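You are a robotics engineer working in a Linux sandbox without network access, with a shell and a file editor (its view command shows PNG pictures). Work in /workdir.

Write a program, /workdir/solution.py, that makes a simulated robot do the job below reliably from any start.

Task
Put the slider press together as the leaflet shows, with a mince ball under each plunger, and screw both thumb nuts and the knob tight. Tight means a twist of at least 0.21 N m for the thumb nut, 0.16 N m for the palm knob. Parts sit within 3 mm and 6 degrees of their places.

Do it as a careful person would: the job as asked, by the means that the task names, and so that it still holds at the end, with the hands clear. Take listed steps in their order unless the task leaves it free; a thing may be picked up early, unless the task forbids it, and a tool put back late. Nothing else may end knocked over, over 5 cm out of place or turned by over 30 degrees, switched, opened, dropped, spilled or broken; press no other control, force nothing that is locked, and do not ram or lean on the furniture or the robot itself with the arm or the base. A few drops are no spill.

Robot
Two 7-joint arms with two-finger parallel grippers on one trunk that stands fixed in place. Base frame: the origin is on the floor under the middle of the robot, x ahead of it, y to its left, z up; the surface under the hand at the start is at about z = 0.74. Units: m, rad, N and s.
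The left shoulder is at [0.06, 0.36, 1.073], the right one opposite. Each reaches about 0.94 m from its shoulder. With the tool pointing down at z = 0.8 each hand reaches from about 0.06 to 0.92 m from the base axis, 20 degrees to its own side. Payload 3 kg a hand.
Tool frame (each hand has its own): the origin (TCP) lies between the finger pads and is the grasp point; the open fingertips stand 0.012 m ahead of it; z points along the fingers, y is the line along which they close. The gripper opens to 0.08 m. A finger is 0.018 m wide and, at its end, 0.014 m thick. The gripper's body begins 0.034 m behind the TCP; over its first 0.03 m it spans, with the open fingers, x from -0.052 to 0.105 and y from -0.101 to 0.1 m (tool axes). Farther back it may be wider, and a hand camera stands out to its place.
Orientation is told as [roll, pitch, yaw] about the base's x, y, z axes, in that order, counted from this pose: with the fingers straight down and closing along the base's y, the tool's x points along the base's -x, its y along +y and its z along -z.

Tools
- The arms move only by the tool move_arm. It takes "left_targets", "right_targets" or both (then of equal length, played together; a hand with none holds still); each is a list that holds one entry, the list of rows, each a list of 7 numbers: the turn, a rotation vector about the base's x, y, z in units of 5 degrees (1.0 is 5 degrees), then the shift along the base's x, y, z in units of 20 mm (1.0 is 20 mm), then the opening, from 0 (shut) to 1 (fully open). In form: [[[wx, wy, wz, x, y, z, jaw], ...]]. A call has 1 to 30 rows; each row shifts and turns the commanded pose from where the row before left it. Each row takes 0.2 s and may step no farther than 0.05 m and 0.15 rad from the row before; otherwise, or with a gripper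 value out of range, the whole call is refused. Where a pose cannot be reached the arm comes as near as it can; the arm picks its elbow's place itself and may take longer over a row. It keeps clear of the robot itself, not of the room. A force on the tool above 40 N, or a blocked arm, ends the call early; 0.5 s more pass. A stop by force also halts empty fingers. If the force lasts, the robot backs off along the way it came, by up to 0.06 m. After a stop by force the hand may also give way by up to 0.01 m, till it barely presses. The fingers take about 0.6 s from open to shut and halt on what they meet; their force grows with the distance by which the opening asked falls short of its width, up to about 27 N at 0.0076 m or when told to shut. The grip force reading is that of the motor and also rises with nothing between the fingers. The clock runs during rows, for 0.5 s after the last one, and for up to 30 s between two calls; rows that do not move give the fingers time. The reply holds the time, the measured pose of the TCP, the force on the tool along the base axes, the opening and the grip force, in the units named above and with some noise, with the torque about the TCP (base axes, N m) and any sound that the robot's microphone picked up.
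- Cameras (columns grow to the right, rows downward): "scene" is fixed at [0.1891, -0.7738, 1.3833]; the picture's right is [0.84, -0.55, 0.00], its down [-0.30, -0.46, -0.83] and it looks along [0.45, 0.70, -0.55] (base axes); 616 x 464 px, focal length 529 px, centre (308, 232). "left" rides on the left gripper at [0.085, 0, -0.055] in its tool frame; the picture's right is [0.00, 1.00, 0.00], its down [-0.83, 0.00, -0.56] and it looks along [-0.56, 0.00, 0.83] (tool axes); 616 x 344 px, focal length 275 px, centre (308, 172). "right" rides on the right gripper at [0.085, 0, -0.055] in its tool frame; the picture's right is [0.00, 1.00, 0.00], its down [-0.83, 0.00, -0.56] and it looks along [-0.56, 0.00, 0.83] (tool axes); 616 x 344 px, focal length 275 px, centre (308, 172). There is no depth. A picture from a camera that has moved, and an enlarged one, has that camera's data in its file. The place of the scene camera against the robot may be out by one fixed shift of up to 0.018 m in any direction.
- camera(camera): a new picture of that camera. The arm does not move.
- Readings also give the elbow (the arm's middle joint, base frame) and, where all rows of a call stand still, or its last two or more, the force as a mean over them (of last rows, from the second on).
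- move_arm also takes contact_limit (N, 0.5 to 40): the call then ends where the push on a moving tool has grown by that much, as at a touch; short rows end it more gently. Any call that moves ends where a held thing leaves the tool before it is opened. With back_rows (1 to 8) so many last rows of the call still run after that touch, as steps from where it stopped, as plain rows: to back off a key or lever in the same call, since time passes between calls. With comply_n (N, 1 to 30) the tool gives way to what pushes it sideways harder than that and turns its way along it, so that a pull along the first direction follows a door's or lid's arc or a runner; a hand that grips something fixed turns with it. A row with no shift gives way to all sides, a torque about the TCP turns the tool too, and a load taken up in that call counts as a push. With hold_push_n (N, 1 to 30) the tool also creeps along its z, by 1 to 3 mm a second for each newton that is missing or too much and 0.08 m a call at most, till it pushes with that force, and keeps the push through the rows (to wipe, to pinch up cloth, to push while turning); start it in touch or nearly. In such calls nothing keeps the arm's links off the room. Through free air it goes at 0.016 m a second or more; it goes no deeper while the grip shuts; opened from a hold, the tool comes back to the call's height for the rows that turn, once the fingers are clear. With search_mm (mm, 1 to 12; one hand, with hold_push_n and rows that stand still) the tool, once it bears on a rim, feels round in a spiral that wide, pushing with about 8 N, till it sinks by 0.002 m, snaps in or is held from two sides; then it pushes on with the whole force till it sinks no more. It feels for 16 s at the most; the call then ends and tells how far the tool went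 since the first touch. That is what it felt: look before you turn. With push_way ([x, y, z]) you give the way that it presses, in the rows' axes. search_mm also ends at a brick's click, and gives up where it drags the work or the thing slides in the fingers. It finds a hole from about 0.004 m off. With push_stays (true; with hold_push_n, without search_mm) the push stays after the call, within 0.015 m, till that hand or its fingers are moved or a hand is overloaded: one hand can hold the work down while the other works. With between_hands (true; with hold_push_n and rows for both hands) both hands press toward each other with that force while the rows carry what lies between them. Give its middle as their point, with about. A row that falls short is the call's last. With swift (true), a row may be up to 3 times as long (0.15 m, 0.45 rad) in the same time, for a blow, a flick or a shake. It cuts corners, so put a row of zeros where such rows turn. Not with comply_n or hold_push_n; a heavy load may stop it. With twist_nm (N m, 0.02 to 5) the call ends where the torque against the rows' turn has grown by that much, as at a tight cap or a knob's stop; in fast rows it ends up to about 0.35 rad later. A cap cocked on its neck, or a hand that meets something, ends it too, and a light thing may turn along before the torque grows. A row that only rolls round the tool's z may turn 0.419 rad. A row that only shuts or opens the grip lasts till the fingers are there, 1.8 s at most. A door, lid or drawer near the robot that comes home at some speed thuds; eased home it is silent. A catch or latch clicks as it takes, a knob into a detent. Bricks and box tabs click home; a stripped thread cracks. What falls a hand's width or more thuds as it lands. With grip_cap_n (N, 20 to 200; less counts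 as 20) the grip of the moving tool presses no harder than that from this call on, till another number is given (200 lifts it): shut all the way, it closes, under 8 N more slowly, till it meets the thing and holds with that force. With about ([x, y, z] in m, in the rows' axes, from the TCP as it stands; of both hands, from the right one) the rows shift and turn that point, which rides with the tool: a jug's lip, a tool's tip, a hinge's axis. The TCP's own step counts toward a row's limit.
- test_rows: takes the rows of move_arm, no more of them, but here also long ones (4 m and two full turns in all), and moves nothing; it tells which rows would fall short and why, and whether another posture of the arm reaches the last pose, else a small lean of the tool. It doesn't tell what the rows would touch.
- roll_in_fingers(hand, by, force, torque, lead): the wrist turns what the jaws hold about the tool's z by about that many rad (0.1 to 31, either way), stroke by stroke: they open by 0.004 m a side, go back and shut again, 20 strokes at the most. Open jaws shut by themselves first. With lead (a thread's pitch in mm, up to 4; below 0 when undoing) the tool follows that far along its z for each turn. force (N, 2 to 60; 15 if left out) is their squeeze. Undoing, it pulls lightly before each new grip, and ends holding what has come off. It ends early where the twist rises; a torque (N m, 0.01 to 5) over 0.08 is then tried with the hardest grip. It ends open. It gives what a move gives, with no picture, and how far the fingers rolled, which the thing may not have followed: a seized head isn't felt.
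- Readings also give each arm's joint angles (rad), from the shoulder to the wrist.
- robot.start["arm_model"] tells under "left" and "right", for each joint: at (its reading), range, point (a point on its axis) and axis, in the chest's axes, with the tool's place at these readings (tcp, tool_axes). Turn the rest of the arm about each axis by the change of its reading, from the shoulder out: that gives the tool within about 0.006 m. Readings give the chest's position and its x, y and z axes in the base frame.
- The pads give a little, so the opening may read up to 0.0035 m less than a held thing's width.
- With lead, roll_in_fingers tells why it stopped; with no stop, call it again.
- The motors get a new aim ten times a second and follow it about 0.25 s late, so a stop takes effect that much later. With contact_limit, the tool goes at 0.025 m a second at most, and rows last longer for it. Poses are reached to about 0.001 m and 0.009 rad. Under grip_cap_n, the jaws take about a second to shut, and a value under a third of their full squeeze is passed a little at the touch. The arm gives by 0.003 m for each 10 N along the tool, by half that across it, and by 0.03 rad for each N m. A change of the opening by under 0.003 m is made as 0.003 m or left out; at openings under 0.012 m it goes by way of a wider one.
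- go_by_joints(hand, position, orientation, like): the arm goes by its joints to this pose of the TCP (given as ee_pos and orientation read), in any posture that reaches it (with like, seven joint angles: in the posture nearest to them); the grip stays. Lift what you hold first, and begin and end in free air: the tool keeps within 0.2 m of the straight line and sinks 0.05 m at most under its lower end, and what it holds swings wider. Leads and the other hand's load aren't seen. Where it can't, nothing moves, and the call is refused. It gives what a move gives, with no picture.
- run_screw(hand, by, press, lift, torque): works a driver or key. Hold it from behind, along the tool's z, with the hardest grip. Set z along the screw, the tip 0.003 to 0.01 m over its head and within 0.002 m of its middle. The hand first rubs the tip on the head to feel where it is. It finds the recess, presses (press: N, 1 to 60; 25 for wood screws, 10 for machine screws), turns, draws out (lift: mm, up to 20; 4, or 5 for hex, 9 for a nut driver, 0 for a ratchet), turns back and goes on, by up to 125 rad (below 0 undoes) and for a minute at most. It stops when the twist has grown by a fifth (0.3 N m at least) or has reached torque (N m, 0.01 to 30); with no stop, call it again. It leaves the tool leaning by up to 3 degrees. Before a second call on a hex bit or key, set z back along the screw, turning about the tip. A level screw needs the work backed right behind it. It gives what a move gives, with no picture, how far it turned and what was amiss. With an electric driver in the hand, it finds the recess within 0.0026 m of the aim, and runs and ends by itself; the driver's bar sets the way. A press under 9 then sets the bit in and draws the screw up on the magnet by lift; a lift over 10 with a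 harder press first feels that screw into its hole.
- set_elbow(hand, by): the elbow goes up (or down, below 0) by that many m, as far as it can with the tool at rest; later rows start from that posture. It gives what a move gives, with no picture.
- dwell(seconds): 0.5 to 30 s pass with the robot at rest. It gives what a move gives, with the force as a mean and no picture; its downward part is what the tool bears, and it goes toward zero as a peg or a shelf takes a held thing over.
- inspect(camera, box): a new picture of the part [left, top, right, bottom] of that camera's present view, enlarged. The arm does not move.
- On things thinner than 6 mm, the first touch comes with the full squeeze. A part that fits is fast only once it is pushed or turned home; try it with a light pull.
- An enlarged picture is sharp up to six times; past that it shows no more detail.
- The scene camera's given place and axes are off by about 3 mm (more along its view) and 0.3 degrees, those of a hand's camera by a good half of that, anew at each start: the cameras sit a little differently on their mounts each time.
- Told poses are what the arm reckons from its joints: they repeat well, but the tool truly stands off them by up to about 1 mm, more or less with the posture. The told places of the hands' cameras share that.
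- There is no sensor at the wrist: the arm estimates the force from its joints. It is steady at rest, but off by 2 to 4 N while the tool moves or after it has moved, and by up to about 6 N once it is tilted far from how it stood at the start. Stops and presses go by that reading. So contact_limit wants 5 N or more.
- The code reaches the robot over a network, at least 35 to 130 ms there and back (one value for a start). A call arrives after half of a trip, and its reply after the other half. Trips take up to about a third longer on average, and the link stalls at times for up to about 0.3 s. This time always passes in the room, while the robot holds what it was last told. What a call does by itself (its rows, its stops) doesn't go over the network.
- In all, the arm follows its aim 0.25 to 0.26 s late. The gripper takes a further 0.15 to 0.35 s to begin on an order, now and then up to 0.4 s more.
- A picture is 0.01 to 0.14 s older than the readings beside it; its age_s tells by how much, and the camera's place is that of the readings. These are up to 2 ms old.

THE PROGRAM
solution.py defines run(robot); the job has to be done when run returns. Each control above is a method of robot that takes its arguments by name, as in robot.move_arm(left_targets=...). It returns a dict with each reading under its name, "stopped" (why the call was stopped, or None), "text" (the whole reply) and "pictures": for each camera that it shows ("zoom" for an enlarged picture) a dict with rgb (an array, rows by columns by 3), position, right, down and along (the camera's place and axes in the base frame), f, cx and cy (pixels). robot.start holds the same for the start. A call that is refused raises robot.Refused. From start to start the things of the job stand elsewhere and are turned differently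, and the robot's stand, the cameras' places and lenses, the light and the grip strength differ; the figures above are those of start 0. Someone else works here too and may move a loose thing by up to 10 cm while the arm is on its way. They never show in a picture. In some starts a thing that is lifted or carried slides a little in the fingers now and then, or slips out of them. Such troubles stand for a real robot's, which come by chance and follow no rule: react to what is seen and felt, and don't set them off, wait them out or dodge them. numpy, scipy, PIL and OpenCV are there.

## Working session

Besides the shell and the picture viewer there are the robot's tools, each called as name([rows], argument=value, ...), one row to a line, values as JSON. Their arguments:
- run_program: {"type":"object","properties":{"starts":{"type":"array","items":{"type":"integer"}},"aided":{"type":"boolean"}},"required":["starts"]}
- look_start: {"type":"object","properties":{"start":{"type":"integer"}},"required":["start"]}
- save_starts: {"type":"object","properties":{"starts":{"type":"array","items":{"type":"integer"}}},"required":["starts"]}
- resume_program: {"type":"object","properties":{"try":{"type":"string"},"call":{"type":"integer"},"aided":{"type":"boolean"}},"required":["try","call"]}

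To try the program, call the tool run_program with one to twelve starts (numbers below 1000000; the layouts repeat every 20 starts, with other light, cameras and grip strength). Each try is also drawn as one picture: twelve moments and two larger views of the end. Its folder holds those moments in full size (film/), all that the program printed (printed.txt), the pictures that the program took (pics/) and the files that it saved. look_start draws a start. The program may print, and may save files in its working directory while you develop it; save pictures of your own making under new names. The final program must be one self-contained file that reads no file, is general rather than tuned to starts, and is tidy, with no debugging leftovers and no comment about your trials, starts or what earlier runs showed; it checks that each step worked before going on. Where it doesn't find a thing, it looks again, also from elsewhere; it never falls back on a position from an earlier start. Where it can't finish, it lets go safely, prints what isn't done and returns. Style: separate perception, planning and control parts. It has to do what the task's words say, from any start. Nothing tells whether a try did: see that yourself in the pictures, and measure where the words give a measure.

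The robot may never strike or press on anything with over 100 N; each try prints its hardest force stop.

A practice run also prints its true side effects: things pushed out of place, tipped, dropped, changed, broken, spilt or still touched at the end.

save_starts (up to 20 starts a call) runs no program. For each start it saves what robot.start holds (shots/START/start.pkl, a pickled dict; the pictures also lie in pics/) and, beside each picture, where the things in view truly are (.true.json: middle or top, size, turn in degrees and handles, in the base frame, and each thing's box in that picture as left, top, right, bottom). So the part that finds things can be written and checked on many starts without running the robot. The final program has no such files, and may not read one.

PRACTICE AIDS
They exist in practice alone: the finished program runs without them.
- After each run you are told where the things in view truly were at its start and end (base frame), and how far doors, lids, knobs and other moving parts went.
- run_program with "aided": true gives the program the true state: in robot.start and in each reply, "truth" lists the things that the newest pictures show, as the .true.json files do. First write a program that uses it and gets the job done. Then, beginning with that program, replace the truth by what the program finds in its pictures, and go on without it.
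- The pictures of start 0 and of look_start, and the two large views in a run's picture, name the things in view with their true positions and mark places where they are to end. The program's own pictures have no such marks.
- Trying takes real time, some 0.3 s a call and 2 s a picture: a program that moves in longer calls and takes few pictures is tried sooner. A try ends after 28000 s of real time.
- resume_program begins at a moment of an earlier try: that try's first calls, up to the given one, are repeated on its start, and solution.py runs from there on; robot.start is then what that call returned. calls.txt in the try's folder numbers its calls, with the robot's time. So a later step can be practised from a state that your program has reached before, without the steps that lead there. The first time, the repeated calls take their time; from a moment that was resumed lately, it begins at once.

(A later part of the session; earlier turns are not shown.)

```bash
cd /workdir && ls && wc -l src/*.py dev/*.py && cat src/10_head.py src/20_shapes.py
```

```text
dev
pics
runs
shots
solution.py
src
start0
v
   106 src/10_head.py
   208 src/20_shapes.py
    90 src/30_parts.py
   222 src/40_edges.py
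   134 src/50_survey.py
   145 src/55_finding.py
    44 src/58_measuring.py
   176 src/60_planning.py
   171 src/70_control.py
   238 src/80_job.py
  1534 dev/_sol.py
    29 dev/col.py
    22 dev/dims1.py
    20 dev/e1.py
    32 dev/e2.py
    14 dev/e3.py
    21 dev/e4.py
    16 dev/fits.py
    22 dev/lib.py
    39 dev/sheet.py
    19 dev/sv1.py
    18 dev/sv2.py
    27 dev/t.py
    59 dev/trace.py
    58 dev/xlib.py
  3464 total
"""Puts the slider press together as its leaflet shows.

The file has five parts: the models of the parts and of the hand, perception, planning,
control, and the job's steps. Units are m, rad, N and s unless a name or a note says otherwise.
"""
import copy
from dataclasses import dataclass, field
from functools import cached_property

import cv2
import numpy as np
from scipy import ndimage
from scipy.spatial.transform import Rotation

MM = 0.001
DEG = np.pi / 180
UP = np.array([0.0, 0.0, 1.0])
HANDS = ("left", "right")


# ======================================================================================
# Geometry
# ======================================================================================

def unit(v):
    v = np.asarray(v, float)
    return v / np.maximum(np.linalg.norm(v, axis=-1, keepdims=True), 1e-12)


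def turn(rotvec):
    return Rotation.from_rotvec(np.asarray(rotvec, float)).as_matrix()


def rotvec_of(matrix):
    return Rotation.from_matrix(matrix).as_rotvec()


def wrap(angle, period=2 * np.pi):
    return (angle + period / 2) % period - period / 2


def heading(angle):
    return np.array([np.cos(angle), np.sin(angle), 0.0])


def shortest_turn(a, b):
    """The rotation that takes direction a to direction b."""
    axis = np.cross(a, b)
    if np.linalg.norm(axis) < 1e-9:
        axis = np.cross(a, [0.6, 0.8, 0.0] if abs(a[2]) > 0.5 else UP)
    return turn(unit(axis) * np.arccos(np.clip(np.dot(a, b), -1, 1)))


class Pose:
    """A place p and a rotation R."""

    def __init__(self, p=(0.0, 0.0, 0.0), R=None):
        self.p = np.array(p, float)
        self.R = np.eye(3) if R is None else np.array(R, float)

    def __matmul__(self, other):
        return Pose(self.p + self.R @ other.p, self.R @ other.R)

    def inverse(self):
        return Pose(-self.R.T @ self.p, self.R.T)

    def apply(self, points):
        return np.asarray(points, float) @ self.R.T + self.p

    def local(self, points):
        return (np.asarray(points, float) - self.p) @ self.R

    def shifted(self, by):
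        return Pose(self.p + by, self.R)

    def raised(self, by):
        return self.shifted(by * UP)

    def at_height(self, z):
        return Pose([self.p[0], self.p[1], z], self.R)

    def twisted(self, twist):
        """Shifted by twist[:3] and turned about its own origin by twist[3:], in outer axes."""
        return Pose(self.p + twist[:3], turn(twist[3:]) @ self.R)

    @property
    def axis(self):
        return self.R[:, 2]

    @property
    def yaw(self):
        return np.arctan2(self.R[1, 0], self.R[0, 0])

    @property
    def tilt(self):
        return np.arccos(np.clip(self.R[2, 2], -1, 1))


def upright(x, y, z, yaw=0.0):
    return Pose([x, y, z], turn(yaw * UP))



def distance(a, b, arm_length=0.1):
    """How far apart two poses are; their turn counts as the way of a point that far out."""
    return np.linalg.norm(a.p - b.p) + arm_length * np.linalg.norm(rotvec_of(a.R @ b.R.T))

# ======================================================================================
# Models: shapes that can tell where their edges show, from the leaflet's parts
# ======================================================================================

EDGE_STEP = 1.2 * MM
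CLOUD_STEP = 7 * MM
SKIN = 0.2 * MM


def line_edge(a, b, step=EDGE_STEP):
    a, b = np.asarray(a, float), np.asarray(b, float)
    count = max(2, int(np.linalg.norm(b - a) / step))
    share = (np.arange(count)[:, None] + 0.5) / count
    return a + share * (b - a), np.tile(unit(b - a), (count, 1))


def circle_edge(radius, z, centre=(0.0, 0.0), step=EDGE_STEP, least=24):
    angle = np.linspace(0, 2 * np.pi, max(least, int(2 * np.pi * radius / step)), endpoint=False)
    c, s = np.cos(angle), np.sin(angle)
    return (np.stack([centre[0] + radius * c, centre[1] + radius * s, z + 0 * c], 1),
            np.stack([-s, c, 0 * c], 1))


def joined(edges):
    edges = list(edges) + [(np.zeros((0, 3)), np.zeros((0, 3)))]
    return np.vstack([e[0] for e in edges]), np.vstack([e[1] for e in edges])


class Lathe:
    """A turned part. Its outline runs (radius, height) in mm, up the outside and down the bore.

    creases lists the outline's corners that show as circles, smooth those that are rounded off.
    """
    CELL = 0.1 * MM

    def __init__(self, outline, creases=(), smooth=(), rim=True):
        self.outline = np.array(outline, float) * MM
        self.creases = [self.outline[i] for i in creases]
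        self.radius, self.height = self.outline.max(0)
        self.rim = rim
        both_sides = np.vstack([self.outline, self.outline[::-1] * [-1, 1]])
        self.pad = int(self.radius / self.CELL) + 4
        section = np.zeros((int(self.height / self.CELL) + 8, 2 * self.pad), np.uint8)
        for half in np.split(both_sides, 2):
            cv2.fillPoly(section, [np.round(half / self.CELL + [self.pad, 4]).astype(np.int32)], 1)
        self.section = cv2.erode(section, np.ones((5, 5), np.uint8))[:, self.pad:] > 0
        self.samples, self.normals = self._sample_outline(smooth)

    def _sample_outline(self, smooth):
        """Points of the outline with their normals' angles: along its sides and round its corners."""
        sides = np.diff(self.outline, axis=0)
        angles = np.arctan2(-sides[:, 0], sides[:, 1])
        samples = []
        for i, (start, side) in enumerate(zip(self.outline, sides)):
            count = max(2, int(np.linalg.norm(side) / (0.15 * MM)))
            samples += [(*(start + side * (k + 0.5) / count), angles[i]) for k in range(count)]
            if i and i in smooth:
                samples += [(*start, angle) for angle in np.arange(angles[i - 1], angles[i], 0.25 * DEG)]
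        samples = np.array([s for s in samples if np.cos(s[2]) > 0.01])
        return samples[:, :2], np.stack([np.cos(samples[:, 2]), np.sin(samples[:, 2])], 1)

    def contains(self, points):
        column = np.round(np.hypot(points[..., 0], points[..., 1]) / self.CELL).astype(int)
        row = np.round(points[..., 2] / self.CELL).astype(int) + 4
        rows, columns = self.section.shape
        return self.section[np.clip(row, 0, rows - 1), np.clip(column, 0, columns - 1)]

    def bounds(self):
        return np.array([[-self.radius, -self.radius, 0], [self.radius, self.radius, self.height]])

    def cloud(self):
        lengths = np.concatenate([[0], np.cumsum(np.linalg.norm(np.diff(self.outline, axis=0), axis=1))])
        corners = np.unique(np.round(lengths / (3 * MM)), return_index=True)[1]
        stations = np.concatenate([lengths[corners], np.arange(CLOUD_STEP / 2, lengths[-1], CLOUD_STEP)])
        levels = np.stack([np.interp(stations, lengths, column) for column in self.outline.T], 1)
        return np.vstack([circle_edge(r, z, step=CLOUD_STEP, least=10)[0] for r, z in levels])

    def edges(self, eye):
        circles = [circle_edge(r, z) for r, z in self.creases]
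        return joined(circles + ([self._rim(eye)] if self.rim else []))

    def _rim(self, eye):
        """Where the eye's rays graze the surface."""
        (r, z), (nr, nz) = self.samples.T, self.normals.T
        cosine = (r + nz / nr * (z - eye[2])) / max(np.hypot(eye[0], eye[1]), 1e-6)
        keep = np.tile(np.abs(cosine) < 1, 2)
        half = np.arccos(np.clip(cosine, -1, 1))
        angle = (np.arctan2(eye[1], eye[0]) + np.concatenate([half, -half]))[keep]
        r, z, nr, nz = (np.tile(v, 2)[keep] for v in (r, z, nr, nz))
        points = np.stack([r * np.cos(angle), r * np.sin(angle), z], 1)
        normals = np.stack([nr * np.cos(angle), nr * np.sin(angle), nz], 1)
        spread = np.unique(np.round(points / EDGE_STEP), axis=0, return_index=True)[1]
        return points[spread], unit(np.cross(normals, points - eye))[spread]


class Slab:
    """A flat block (sizes in mm) with holes along its middle line; its top face's edges show."""

    def __init__(self, length, width, height, holes=(), hole_radius=0.0):
        self.half = np.array([length, width]) * MM / 2
        self.height = height * MM
        self.holes = [x * MM for x in holes]
        self.hole_radius = hole_radius * MM

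    def contains(self, points):
        inside = np.all(np.abs(points[..., :2]) < self.half - SKIN, -1)
        return inside & (points[..., 2] > SKIN) & (points[..., 2] < self.height - SKIN)

    def bounds(self):
        return np.array([[*-self.half, 0], [*self.half, self.height]])

    def cloud(self):
        x, y = (np.linspace(-h, h, int(2 * h / CLOUD_STEP) + 2) for h in self.half)
        return np.array([[a, b, self.height] for a in x for b in y])

    def edges(self, eye):
        corners = [[*(self.half * s), self.height] for s in ((1, 1), (-1, 1), (-1, -1), (1, -1))]
        return joined([line_edge(corners[i - 1], corners[i], 2.5 * EDGE_STEP) for i in range(4)]
                      + [circle_edge(self.hole_radius, self.height, (x, 0), EDGE_STEP / 2)
                         for x in self.holes])


class Coil:
    """A wire (sizes in mm) wound round the z axis; rise gives its height after so many turns."""

    def __init__(self, radius, wire, rise):
        turns, heights = np.array(rise, float).T
        angle = np.arange(0, turns[-1], 1.5 * EDGE_STEP / (2 * np.pi * radius * MM)) * 2 * np.pi
        self.line = np.stack([radius * np.cos(angle), radius * np.sin(angle),
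                              np.interp(angle / (2 * np.pi), turns, heights)], 1) * MM
        self.tangents = unit(np.gradient(self.line, axis=0))
        self.wire = wire * MM / 2
        self.envelope = rod(radius + wire / 2, heights[-1] + wire / 2)

    def contains(self, points):
        return np.zeros(points.shape[:-1], bool)

    def bounds(self):
        return self.envelope.bounds()

    def cloud(self):
        return self.envelope.cloud()

    def edges(self, eye):
        rays = unit(self.line - eye)
        beside = self.wire * unit(np.cross(self.tangents, rays))
        points, tangents = joined((self.line + side * beside, self.tangents) for side in (1, -1))
        rays = unit(points - eye)
        reach = rays @ (self.line - eye).T
        miss = np.sum((self.line - eye) ** 2, 1) - reach ** 2
        ahead = reach < np.linalg.norm(points - eye, axis=1, keepdims=True) - 2 * self.wire
        seen = ~np.any(ahead & (miss < (1.1 * self.wire) ** 2), 1)
        return points[seen], tangents[seen]


def box_corners(bounds):
    return np.array([[x, y, z] for x in bounds[:, 0] for y in bounds[:, 1] for z in bounds[:, 2]])


def ray_meets(shape, points, eye):
    """Which of the rays from the points to the eye pass through the shape (all in its frame)."""
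    low, high = shape.bounds()
    way = unit(eye - points)
    way = np.where(np.abs(way) < 1e-9, 1e-9, way)
    a, b = (low - points) / way, (high - points) / way
    near, far = np.maximum(np.minimum(a, b).max(1), 0), np.maximum(a, b).min(1)
    crossing = np.flatnonzero(far > near)
    meets = np.zeros(len(points), bool)
    if len(crossing):
        along = np.linspace(near[crossing], far[crossing], 48, axis=1)
        probes = points[crossing, None] + along[..., None] * way[crossing, None]
        meets[crossing] = shape.contains(probes).any(1)
    return meets


class Body:
    """Shapes fixed to one another, each at its offset. Masks only hide what lies behind them."""

    def __init__(self, members, masks=()):
        self.members = [(shape, np.array(offset, float)) for shape, offset in members]
        self.masks = [(shape, np.array(offset, float)) for shape, offset in masks]

    @cached_property
    def cloud(self):
        """Points all over the surface, for keeping clear of it."""
        return np.vstack([shape.cloud() + offset for shape, offset in self.members])

    def hides(self, points, eye):
        hidden = np.zeros(len(points), bool)
        for shape, offset in self.members + self.masks:
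            hidden |= ray_meets(shape, points - offset, eye - offset)
        return hidden

    def visible_edges(self, eye):
        found = [(shape.edges(eye - offset), offset) for shape, offset in self.members]
        points, tangents = joined((p + offset, t) for (p, t), offset in found)
        seen = ~self.hides(points, eye)
        return points[seen], tangents[seen]


def alone(shape):
    return Body([(shape, (0, 0, 0))])


def rod(radius, height):
    return Lathe([(0, 0), (radius, 0), (radius, height - 0.8), (radius - 0.8, height), (0, height)], creases=(2, 3))
```

```bash
cd /workdir && cat src/30_parts.py src/40_edges.py
```

```text
@dataclass(eq=False)
class Kind:
    """A kind of part. The fingers take it where it is width wide, the TCP hold above its foot."""
    name: str
    body: Body
    height: float
    width: float = 0.0
    hold: float = 0.0
    round: bool = False


@dataclass(eq=False)
class Thing:
    kind: Kind
    pose: Pose

    @property
    def middle(self):
        return self.pose.apply(self.kind.height / 2 * UP)

    def cloud(self):
        return self.pose.apply(self.kind.body.cloud)


def part(name, shape, width, hold):
    return Kind(name, alone(shape), shape.bounds()[1, 2], width * MM, hold * MM, round=True)


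TABLE_Z = 0.74
BASE_TOP = 18 * MM
SEAT_PITCH = 80 * MM
POST_X = 135 * MM

SEAT = Lathe([(23.1, 0), (26.3, 0), (26.3, 2.5), (25.8, 3), (23.9, 3), (23.1, 2.2), (23.1, 0)],
             creases=(2, 3, 4, 5), rim=False)
POST = Lathe([(0, 0), (5, 0), (5, 119), (4, 120), (4, 136.2), (3.2, 137), (0, 137)], creases=(4, 5))
STUD = rod(4, 12)
BASE = Kind("base", Body([(Slab(320, 100, 16), (0, 0, 0))]
                         + [(SEAT, (k * SEAT_PITCH, 0, BASE_TOP)) for k in (-1, 0, 1)]
                         + [(POST, (k * POST_X, 0, BASE_TOP)) for k in (-1, 1)]), 155 * MM)
DISC = part("lifter disc", width=52.6, hold=16.5, shape=Lathe(
    [(0, 0), (22.3, 0), (22.3, 3), (26.3, 3), (26.3, 11), (25.3, 12), (0, 12)], creases=(3, 4, 5)))
RING = part("mould ring", width=60, hold=58, shape=Lathe(
    [(27, 0), (30, 0), (30, 66), (27, 66), (27, 0)], creases=(1, 2, 3)))
BALL = part("mince ball", width=41, hold=27, shape=Lathe(
    [(20.5 * np.sin(a), 20.5 - 20.5 * np.cos(a)) for a in np.linspace(0, np.pi, 25)], smooth=range(25)))
PLUNGER = part("plunger", width=18, hold=34, shape=Lathe(
    [(0, 0), (25, 0), (26, 1), (26, 11), (25, 12), (9, 12), (9, 40), (8, 41), (0, 41)], creases=(2, 3, 4, 6, 7)))
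SPRING = part("spring", width=24, hold=99, shape=Coil(
    9.7, 3.9, [(0, 2.8), (0.25, 3.2), (1, 6.4), (9, 91.6), (9.75, 94.8), (10, 95.2)]))
BAR = Kind("press bar", Body([(Slab(310, 36, 14, holes=(-135, 135), hole_radius=9), (0, 0, 0)),
                              (STUD, (0, 0, 14 * MM))]), 14 * MM, width=36 * MM, hold=14.5 * MM)
BUSH = part("guide bush", width=28, hold=25, shape=Lathe(
    [(5.4, 0), (7.4, 0), (8.4, 1), (8.4, 12), (13.3, 12), (14, 12.7), (14, 20.3), (13.3, 21), (6.2, 21),
     (5.4, 20.2), (5.4, 0)], creases=(2, 5, 6, 7, 8, 9)))
NUT = part("thumb nut", width=31.3, hold=16, shape=Lathe(
    [(4.2, 0), (10, 0), (10, 5), (14.9, 5), (15.7, 5.8), (15.7, 16.2), (14.9, 17), (5, 17), (4.2, 16.2), (4.2, 0)],
    creases=(1, 4, 5, 6, 7, 8)))
KNOB = part("palm knob", width=44, hold=33, shape=Lathe(
    [(0, 0), (12, 0), (12, 13), (22, 25), (22, 36), (20.8, 38.4), (18.3, 40.2), (12, 42.6), (0, 44)],
    creases=(1,), smooth=range(3, 8)))

PARTS = {DISC: 3, RING: 3, BALL: 3, PLUNGER: 3, SPRING: 2, BAR: 1, BUSH: 2, NUT: 2, KNOB: 1}

PLATE = Kind("plate", alone(Lathe([(0, 0), (65, 0), (96, 12), (96, 14), (80, 10), (65, 5), (0, 5)])), 14 * MM)
STAND = Kind("peg stand", Body([(Slab(130, 44, 8), (0, 0, 0))]
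                               + [(rod(7, 32), (k * 40 * MM, 0, 8 * MM)) for k in (-1, 1)]), 40 * MM)
LEAFLET_WIDTH, LEAFLET_BACK, LEAFLET_HEIGHT = 0.42, 0.15, 0.265
CAMERA_PLACE = np.array([0.085, 0.0, -0.055])


def rest_height(point, props):
    """The height of what a thing at this point stands on."""
    for prop in props:
        x, y, _ = prop.pose.local(point)
        if prop.kind is STAND and abs(x) < 0.068 and abs(y) < 0.025:
            return TABLE_Z + 8 * MM
        if prop.kind is PLATE and np.hypot(x, y) < 0.095:
            return TABLE_Z + np.interp(np.hypot(x, y), [0.065, 0.095], [5 * MM, 14 * MM])
    return TABLE_Z


def finger_hulls(gap):
    """Convex pieces, in the tool's frame, that together cover the fingers with a small margin."""
    pad = box_corners(np.array([[-11, -2, -8], [11, 16.5, 14]]))
    shank = np.vstack([box_corners(np.array([[-12, 8, -9], [12, 18, -5]])),
                       box_corners(np.array([[-13, 14, -36], [13, 30, -26]]))])
    return [(piece * MM + [0, gap / 2, 0]) * [1, side, 1] for piece in (pad, shank) for side in (1, -1)]

# ======================================================================================
# Perception: pictures, and fitting a model's edges to them
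# ======================================================================================

def camera_pose(picture):
    """The camera's pose; its R has the columns right, down and along."""
    axes = np.stack([picture["right"], picture["down"], picture["along"]], 1)
    return Pose(picture["position"], Rotation.from_matrix(axes).as_matrix())


class View:
    """One picture from a hand's camera, with the poses of the camera and of the tool."""

    def __init__(self, picture, hand, mount, gap, correction):
        self.told = camera_pose(picture)
        self.camera = self.told @ correction
        self.f = float(picture["f"])
        self.centre = np.array([picture["cx"], picture["cy"]], float) - 0.5
        self.rgb = np.asarray(picture["rgb"])
        self.hand, self.tool = hand, self.told @ mount.inverse()
        self.covered = np.zeros(self.rgb.shape[:2], np.uint8)
        self._tones = {}
        for hull in finger_hulls(gap):
            self.cover(self.tool.apply(hull))

    @property
    def eye(self):
        return self.camera.p

    def project(self, points):
        """Pixel indices and depths of points."""
        local = self.camera.local(points)
        return self.centre + self.f * local[..., :2] / np.maximum(local[..., 2:], 0.01), local[..., 2]

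    def rays(self, pixels):
        flat = (np.asarray(pixels, float) - self.centre) / self.f
        return np.concatenate([flat, np.ones(flat.shape[:-1] + (1,))], -1) @ self.camera.R.T

    def on_plane(self, pixels, z):
        rays = self.rays(pixels)
        return self.eye + rays * (z - self.eye[2]) / np.minimum(rays[..., 2:], -1e-3)

    def cover(self, points):
        """Marks what lies behind the convex hull of these points as hidden."""
        outline = cv2.convexHull(np.clip(np.round(self.project(points)[0]), -8000, 8000).astype(np.int32))
        cv2.fillConvexPoly(self.covered, outline, 1)

    def behind(self, thing):
        """The same view with the thing in the way."""
        view = copy.copy(self)
        view.covered = self.covered.copy()
        for shape, offset in thing.kind.body.members:
            points = thing.pose.apply(shape.cloud() + offset)
            points = points[self.project(points)[1] > 0.01]
            view.cover(points + 1.5 * MM * unit(points - thing.middle))
        return view

    def shows(self, pixels, border=2):
        height, width = self.covered.shape
        u, v = np.moveaxis(np.round(pixels).astype(int), -1, 0)
        inside = (u >= border) & (u < width - border) & (v >= border) & (v < height - border)
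        return inside & (self.covered[np.clip(v, 0, height - 1), np.clip(u, 0, width - 1)] == 0)

    def tones(self, blur):
        """The picture on a scale where an edge in the shade counts nearly as one in the light."""
        if blur not in self._tones:
            smooth = cv2.GaussianBlur(self.rgb.astype(np.float32), (0, 0), blur)
            self._tones[blur] = np.log(smooth + 25)
        return self._tones[blur]


def sample(image, pixels, how=cv2.INTER_LINEAR):
    pixels = pixels.astype(np.float32)
    return cv2.remap(image, pixels[..., 0], pixels[..., 1], how, borderMode=cv2.BORDER_REPLICATE)


class EdgeHits:
    """For each visible edge point of a body: the picture's edges across it, within reach.

    offsets are in m at the point's depth, and slopes tells how a point's shift changes them.
    """
    KEPT = 6
    HALF_STRENGTH = 0.035

    def __init__(self, view, body, pose, reach):
        points, tangents = body.visible_edges(pose.local(view.eye))
        points, tangents = pose.apply(points), tangents @ pose.R.T
        pixels, depths = view.project(points)
        seen = view.shows(pixels) & (depths > 0.03)
        self.view, self.points = view, points[seen]
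        self.pixels, depths, tangents = pixels[seen], depths[seen], tangents[seen]
        along = unit(view.project(self.points + 1e-5 * tangents)[0] - self.pixels)
        self.across = np.stack([-along[:, 1], along[:, 0]], 1)
        self.pixel_size = depths / view.f
        lean = np.sum(self.across * (self.pixels - view.centre), 1) / view.f
        self.slopes = np.column_stack([self.across, -lean]) @ view.camera.R.T
        self.offsets = self.strengths = np.zeros((0, self.KEPT))
        if len(self.points):
            self._search(along, reach)

    def _search(self, along, reach):
        size = np.median(self.pixel_size)
        span = int(np.clip(reach / size, 4, 90))
        steps = np.arange(-span, span + 0.25, 0.5)
        lines = self.pixels[:, None] + steps[None, :, None] * self.across[:, None]
        tones = self.view.tones(0.8)
        beside = np.clip(0.3 * MM / size, 0.7, 2.0) * along[:, None]
        profile = sum(sample(tones, lines + k * beside, cv2.INTER_CUBIC) for k in (-1, 0, 1)) / 3
        slope = np.sqrt(np.mean((profile[:, 2:] - profile[:, :-2]) ** 2, -1))
        before, middle, after = slope[:, :-2], slope[:, 1:-1], slope[:, 2:]
        peak = (middle > before) & (middle >= after) & self.view.shows(lines[:, 2:-2], 1)
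        fine = 0.25 * (before - after) / np.minimum(before - 2 * middle + after, -1e-9)
        strength = np.where(peak, middle ** 2 / (middle ** 2 + self.HALF_STRENGTH ** 2), 0)
        strength *= 0.7 + 0.3 * middle / (middle.max(1, keepdims=True) + 1e-9)
        best = np.argsort(-strength, 1)[:, :self.KEPT]
        offsets = steps[2:-2] + np.clip(fine, -0.25, 0.25)
        self.offsets = np.take_along_axis(offsets, best, 1) * self.pixel_size[:, None]
        self.strengths = np.take_along_axis(strength, best, 1)

    def twist_slopes(self, origin):
        """How the offsets change with a twist (shift, turn) of the body about origin."""
        return np.hstack([self.slopes, np.cross(self.points - origin, self.slopes)])


def best_shift(hits, slopes, reach):
    """The shift along two directions at which most edge points meet an edge, and its score."""
    offsets, strengths = (np.vstack([getattr(h, n) for h in hits]) for n in ("offsets", "strengths"))
    thin = slice(None, None, max(1, len(slopes) // 250))
    width = max(reach / 10, np.median(np.concatenate([h.pixel_size for h in hits])) * 0.7)
    line = np.arange(-reach, reach + 1e-9, width)
    grid = np.stack(np.meshgrid(line, line), -1).reshape(-1, 2)
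    misses = offsets[None, thin] - (grid @ slopes[thin].T)[..., None]
    scores = (strengths[thin] * np.exp(-0.5 * (misses / width) ** 2)).max(2).mean(1)
    return grid[np.argmax(scores)]


def solve_edges(hits, slopes, spreads, past, widths):
    """Robust least squares for the parameters' step; each width narrows the choice of edges.

    spreads are the parameters' prior spreads and past how far they have gone already.
    Returns the step and the share of the edge points that then lie on an edge.
    """
    offsets, strengths = (np.vstack([getattr(h, n) for h in hits]) for n in ("offsets", "strengths"))
    grain = np.concatenate([h.pixel_size for h in hits])
    rows, step = np.arange(len(slopes)), np.zeros(len(spreads))
    for width in widths:
        width = np.maximum(width, 0.6 * grain)
        for _ in range(3):
            misses = offsets - (slopes @ step)[:, None]
            fits = strengths * np.exp(-0.5 * (misses / width[:, None]) ** 2)
            choice = fits.argmax(1)
            weights = fits[rows, choice] / (3 * width) ** 2
            normal = slopes.T @ (weights[:, None] * slopes) + np.diag(spreads ** -2.0)
            pull = slopes.T @ (weights * offsets[rows, choice]) - past / spreads ** 2
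            step = np.linalg.solve(normal, pull)
    near = np.abs(offsets - (slopes @ step)[:, None]) < np.maximum(0.35 * MM, grain)[:, None]
    return step, float(np.mean((strengths * near).max(1)))


@dataclass
class Fit:
    pose: Pose
    support: float
    count: int


SLIDE = np.eye(6)[:2]
SLIDE_AND_LIFT = np.eye(6)[:3]
SLIDE_AND_YAW = np.eye(6)[[0, 1, 5]]


def fit_body(views, body, pose, twists=SLIDE, spreads=None, reach=4 * MM):
    """Moves the body by the given twists till its edges lie on the pictures' edges.

    The first two twists are searched over the whole reach first.
    """
    twists = np.asarray(twists, float)
    spreads = np.full(len(twists), 0.05) if spreads is None else np.asarray(spreads, float)
    past, support = np.zeros(len(twists)), 0.0
    for stage, (span, widths) in enumerate([(1.5 * reach, None),
                                            (max(reach / 2, 2 * MM), [0.8 * MM, 0.5 * MM, 0.3 * MM]),
                                            (1.2 * MM, [0.3 * MM, 0.2 * MM, 0.12 * MM])]):
        hits = [EdgeHits(view, body, pose, span) for view in views]
        slopes = np.vstack([np.zeros((0, 6))] + [h.twist_slopes(pose.p) for h in hits]) @ twists.T
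        if len(slopes) < 15:
            return Fit(pose, 0.0, len(slopes))
        if stage == 0:
            step = np.concatenate([best_shift(hits, slopes[:, :2], reach), np.zeros(len(twists) - 2)])
        else:
            step, support = solve_edges(hits, slopes, spreads, past, widths)
        past += step
        pose = pose.twisted(step @ twists)
    return Fit(pose, support, len(slopes))


def calibrate(views, body, pose):
    """Finds how the camera sits on its mount, from views of one upright body from several sides.

    Returns the camera's correction and the body's fit.
    """
    twists = np.eye(6)[[0, 1, 2, 5]]
    spreads = np.array([0.05, 0.05, 1 * MM, 0.3] + [2 * MM] * 3 + [0.2 * DEG] * 3)
    poses = [fit_body([view], body, pose, SLIDE_AND_YAW, reach=8 * MM).pose for view in views]
    past, correction, support = np.zeros(10), Pose(), 0.0
    for widths in (None, [0.5 * MM, 0.3 * MM], [0.3 * MM, 0.15 * MM]):
        hits = [EdgeHits(view, body, pose if widths else own, 2 * MM) for view, own in zip(views, poses)]
        if widths is None:
            for h, own in zip(hits, poses):
                moved = own.apply(pose.local(h.points)) - h.points
                h.offsets = h.offsets * 0 + np.sum(h.slopes * moved, 1)[:, None]
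        slopes = np.vstack([np.hstack([h.twist_slopes(pose.p) @ twists.T,
                                       -h.twist_slopes(h.view.eye) @ np.kron(np.eye(2), h.view.camera.R)])
                            for h in hits])
        step, support = solve_edges(hits, slopes, spreads, past, widths or [5 * MM, 1 * MM])
        past += step
        pose = pose.twisted(step[:4] @ twists)
        correction = correction @ Pose(step[4:7], turn(step[7:]))
        for view in views:
            view.camera = view.told @ correction
    return correction, Fit(pose, support, len(slopes))
```

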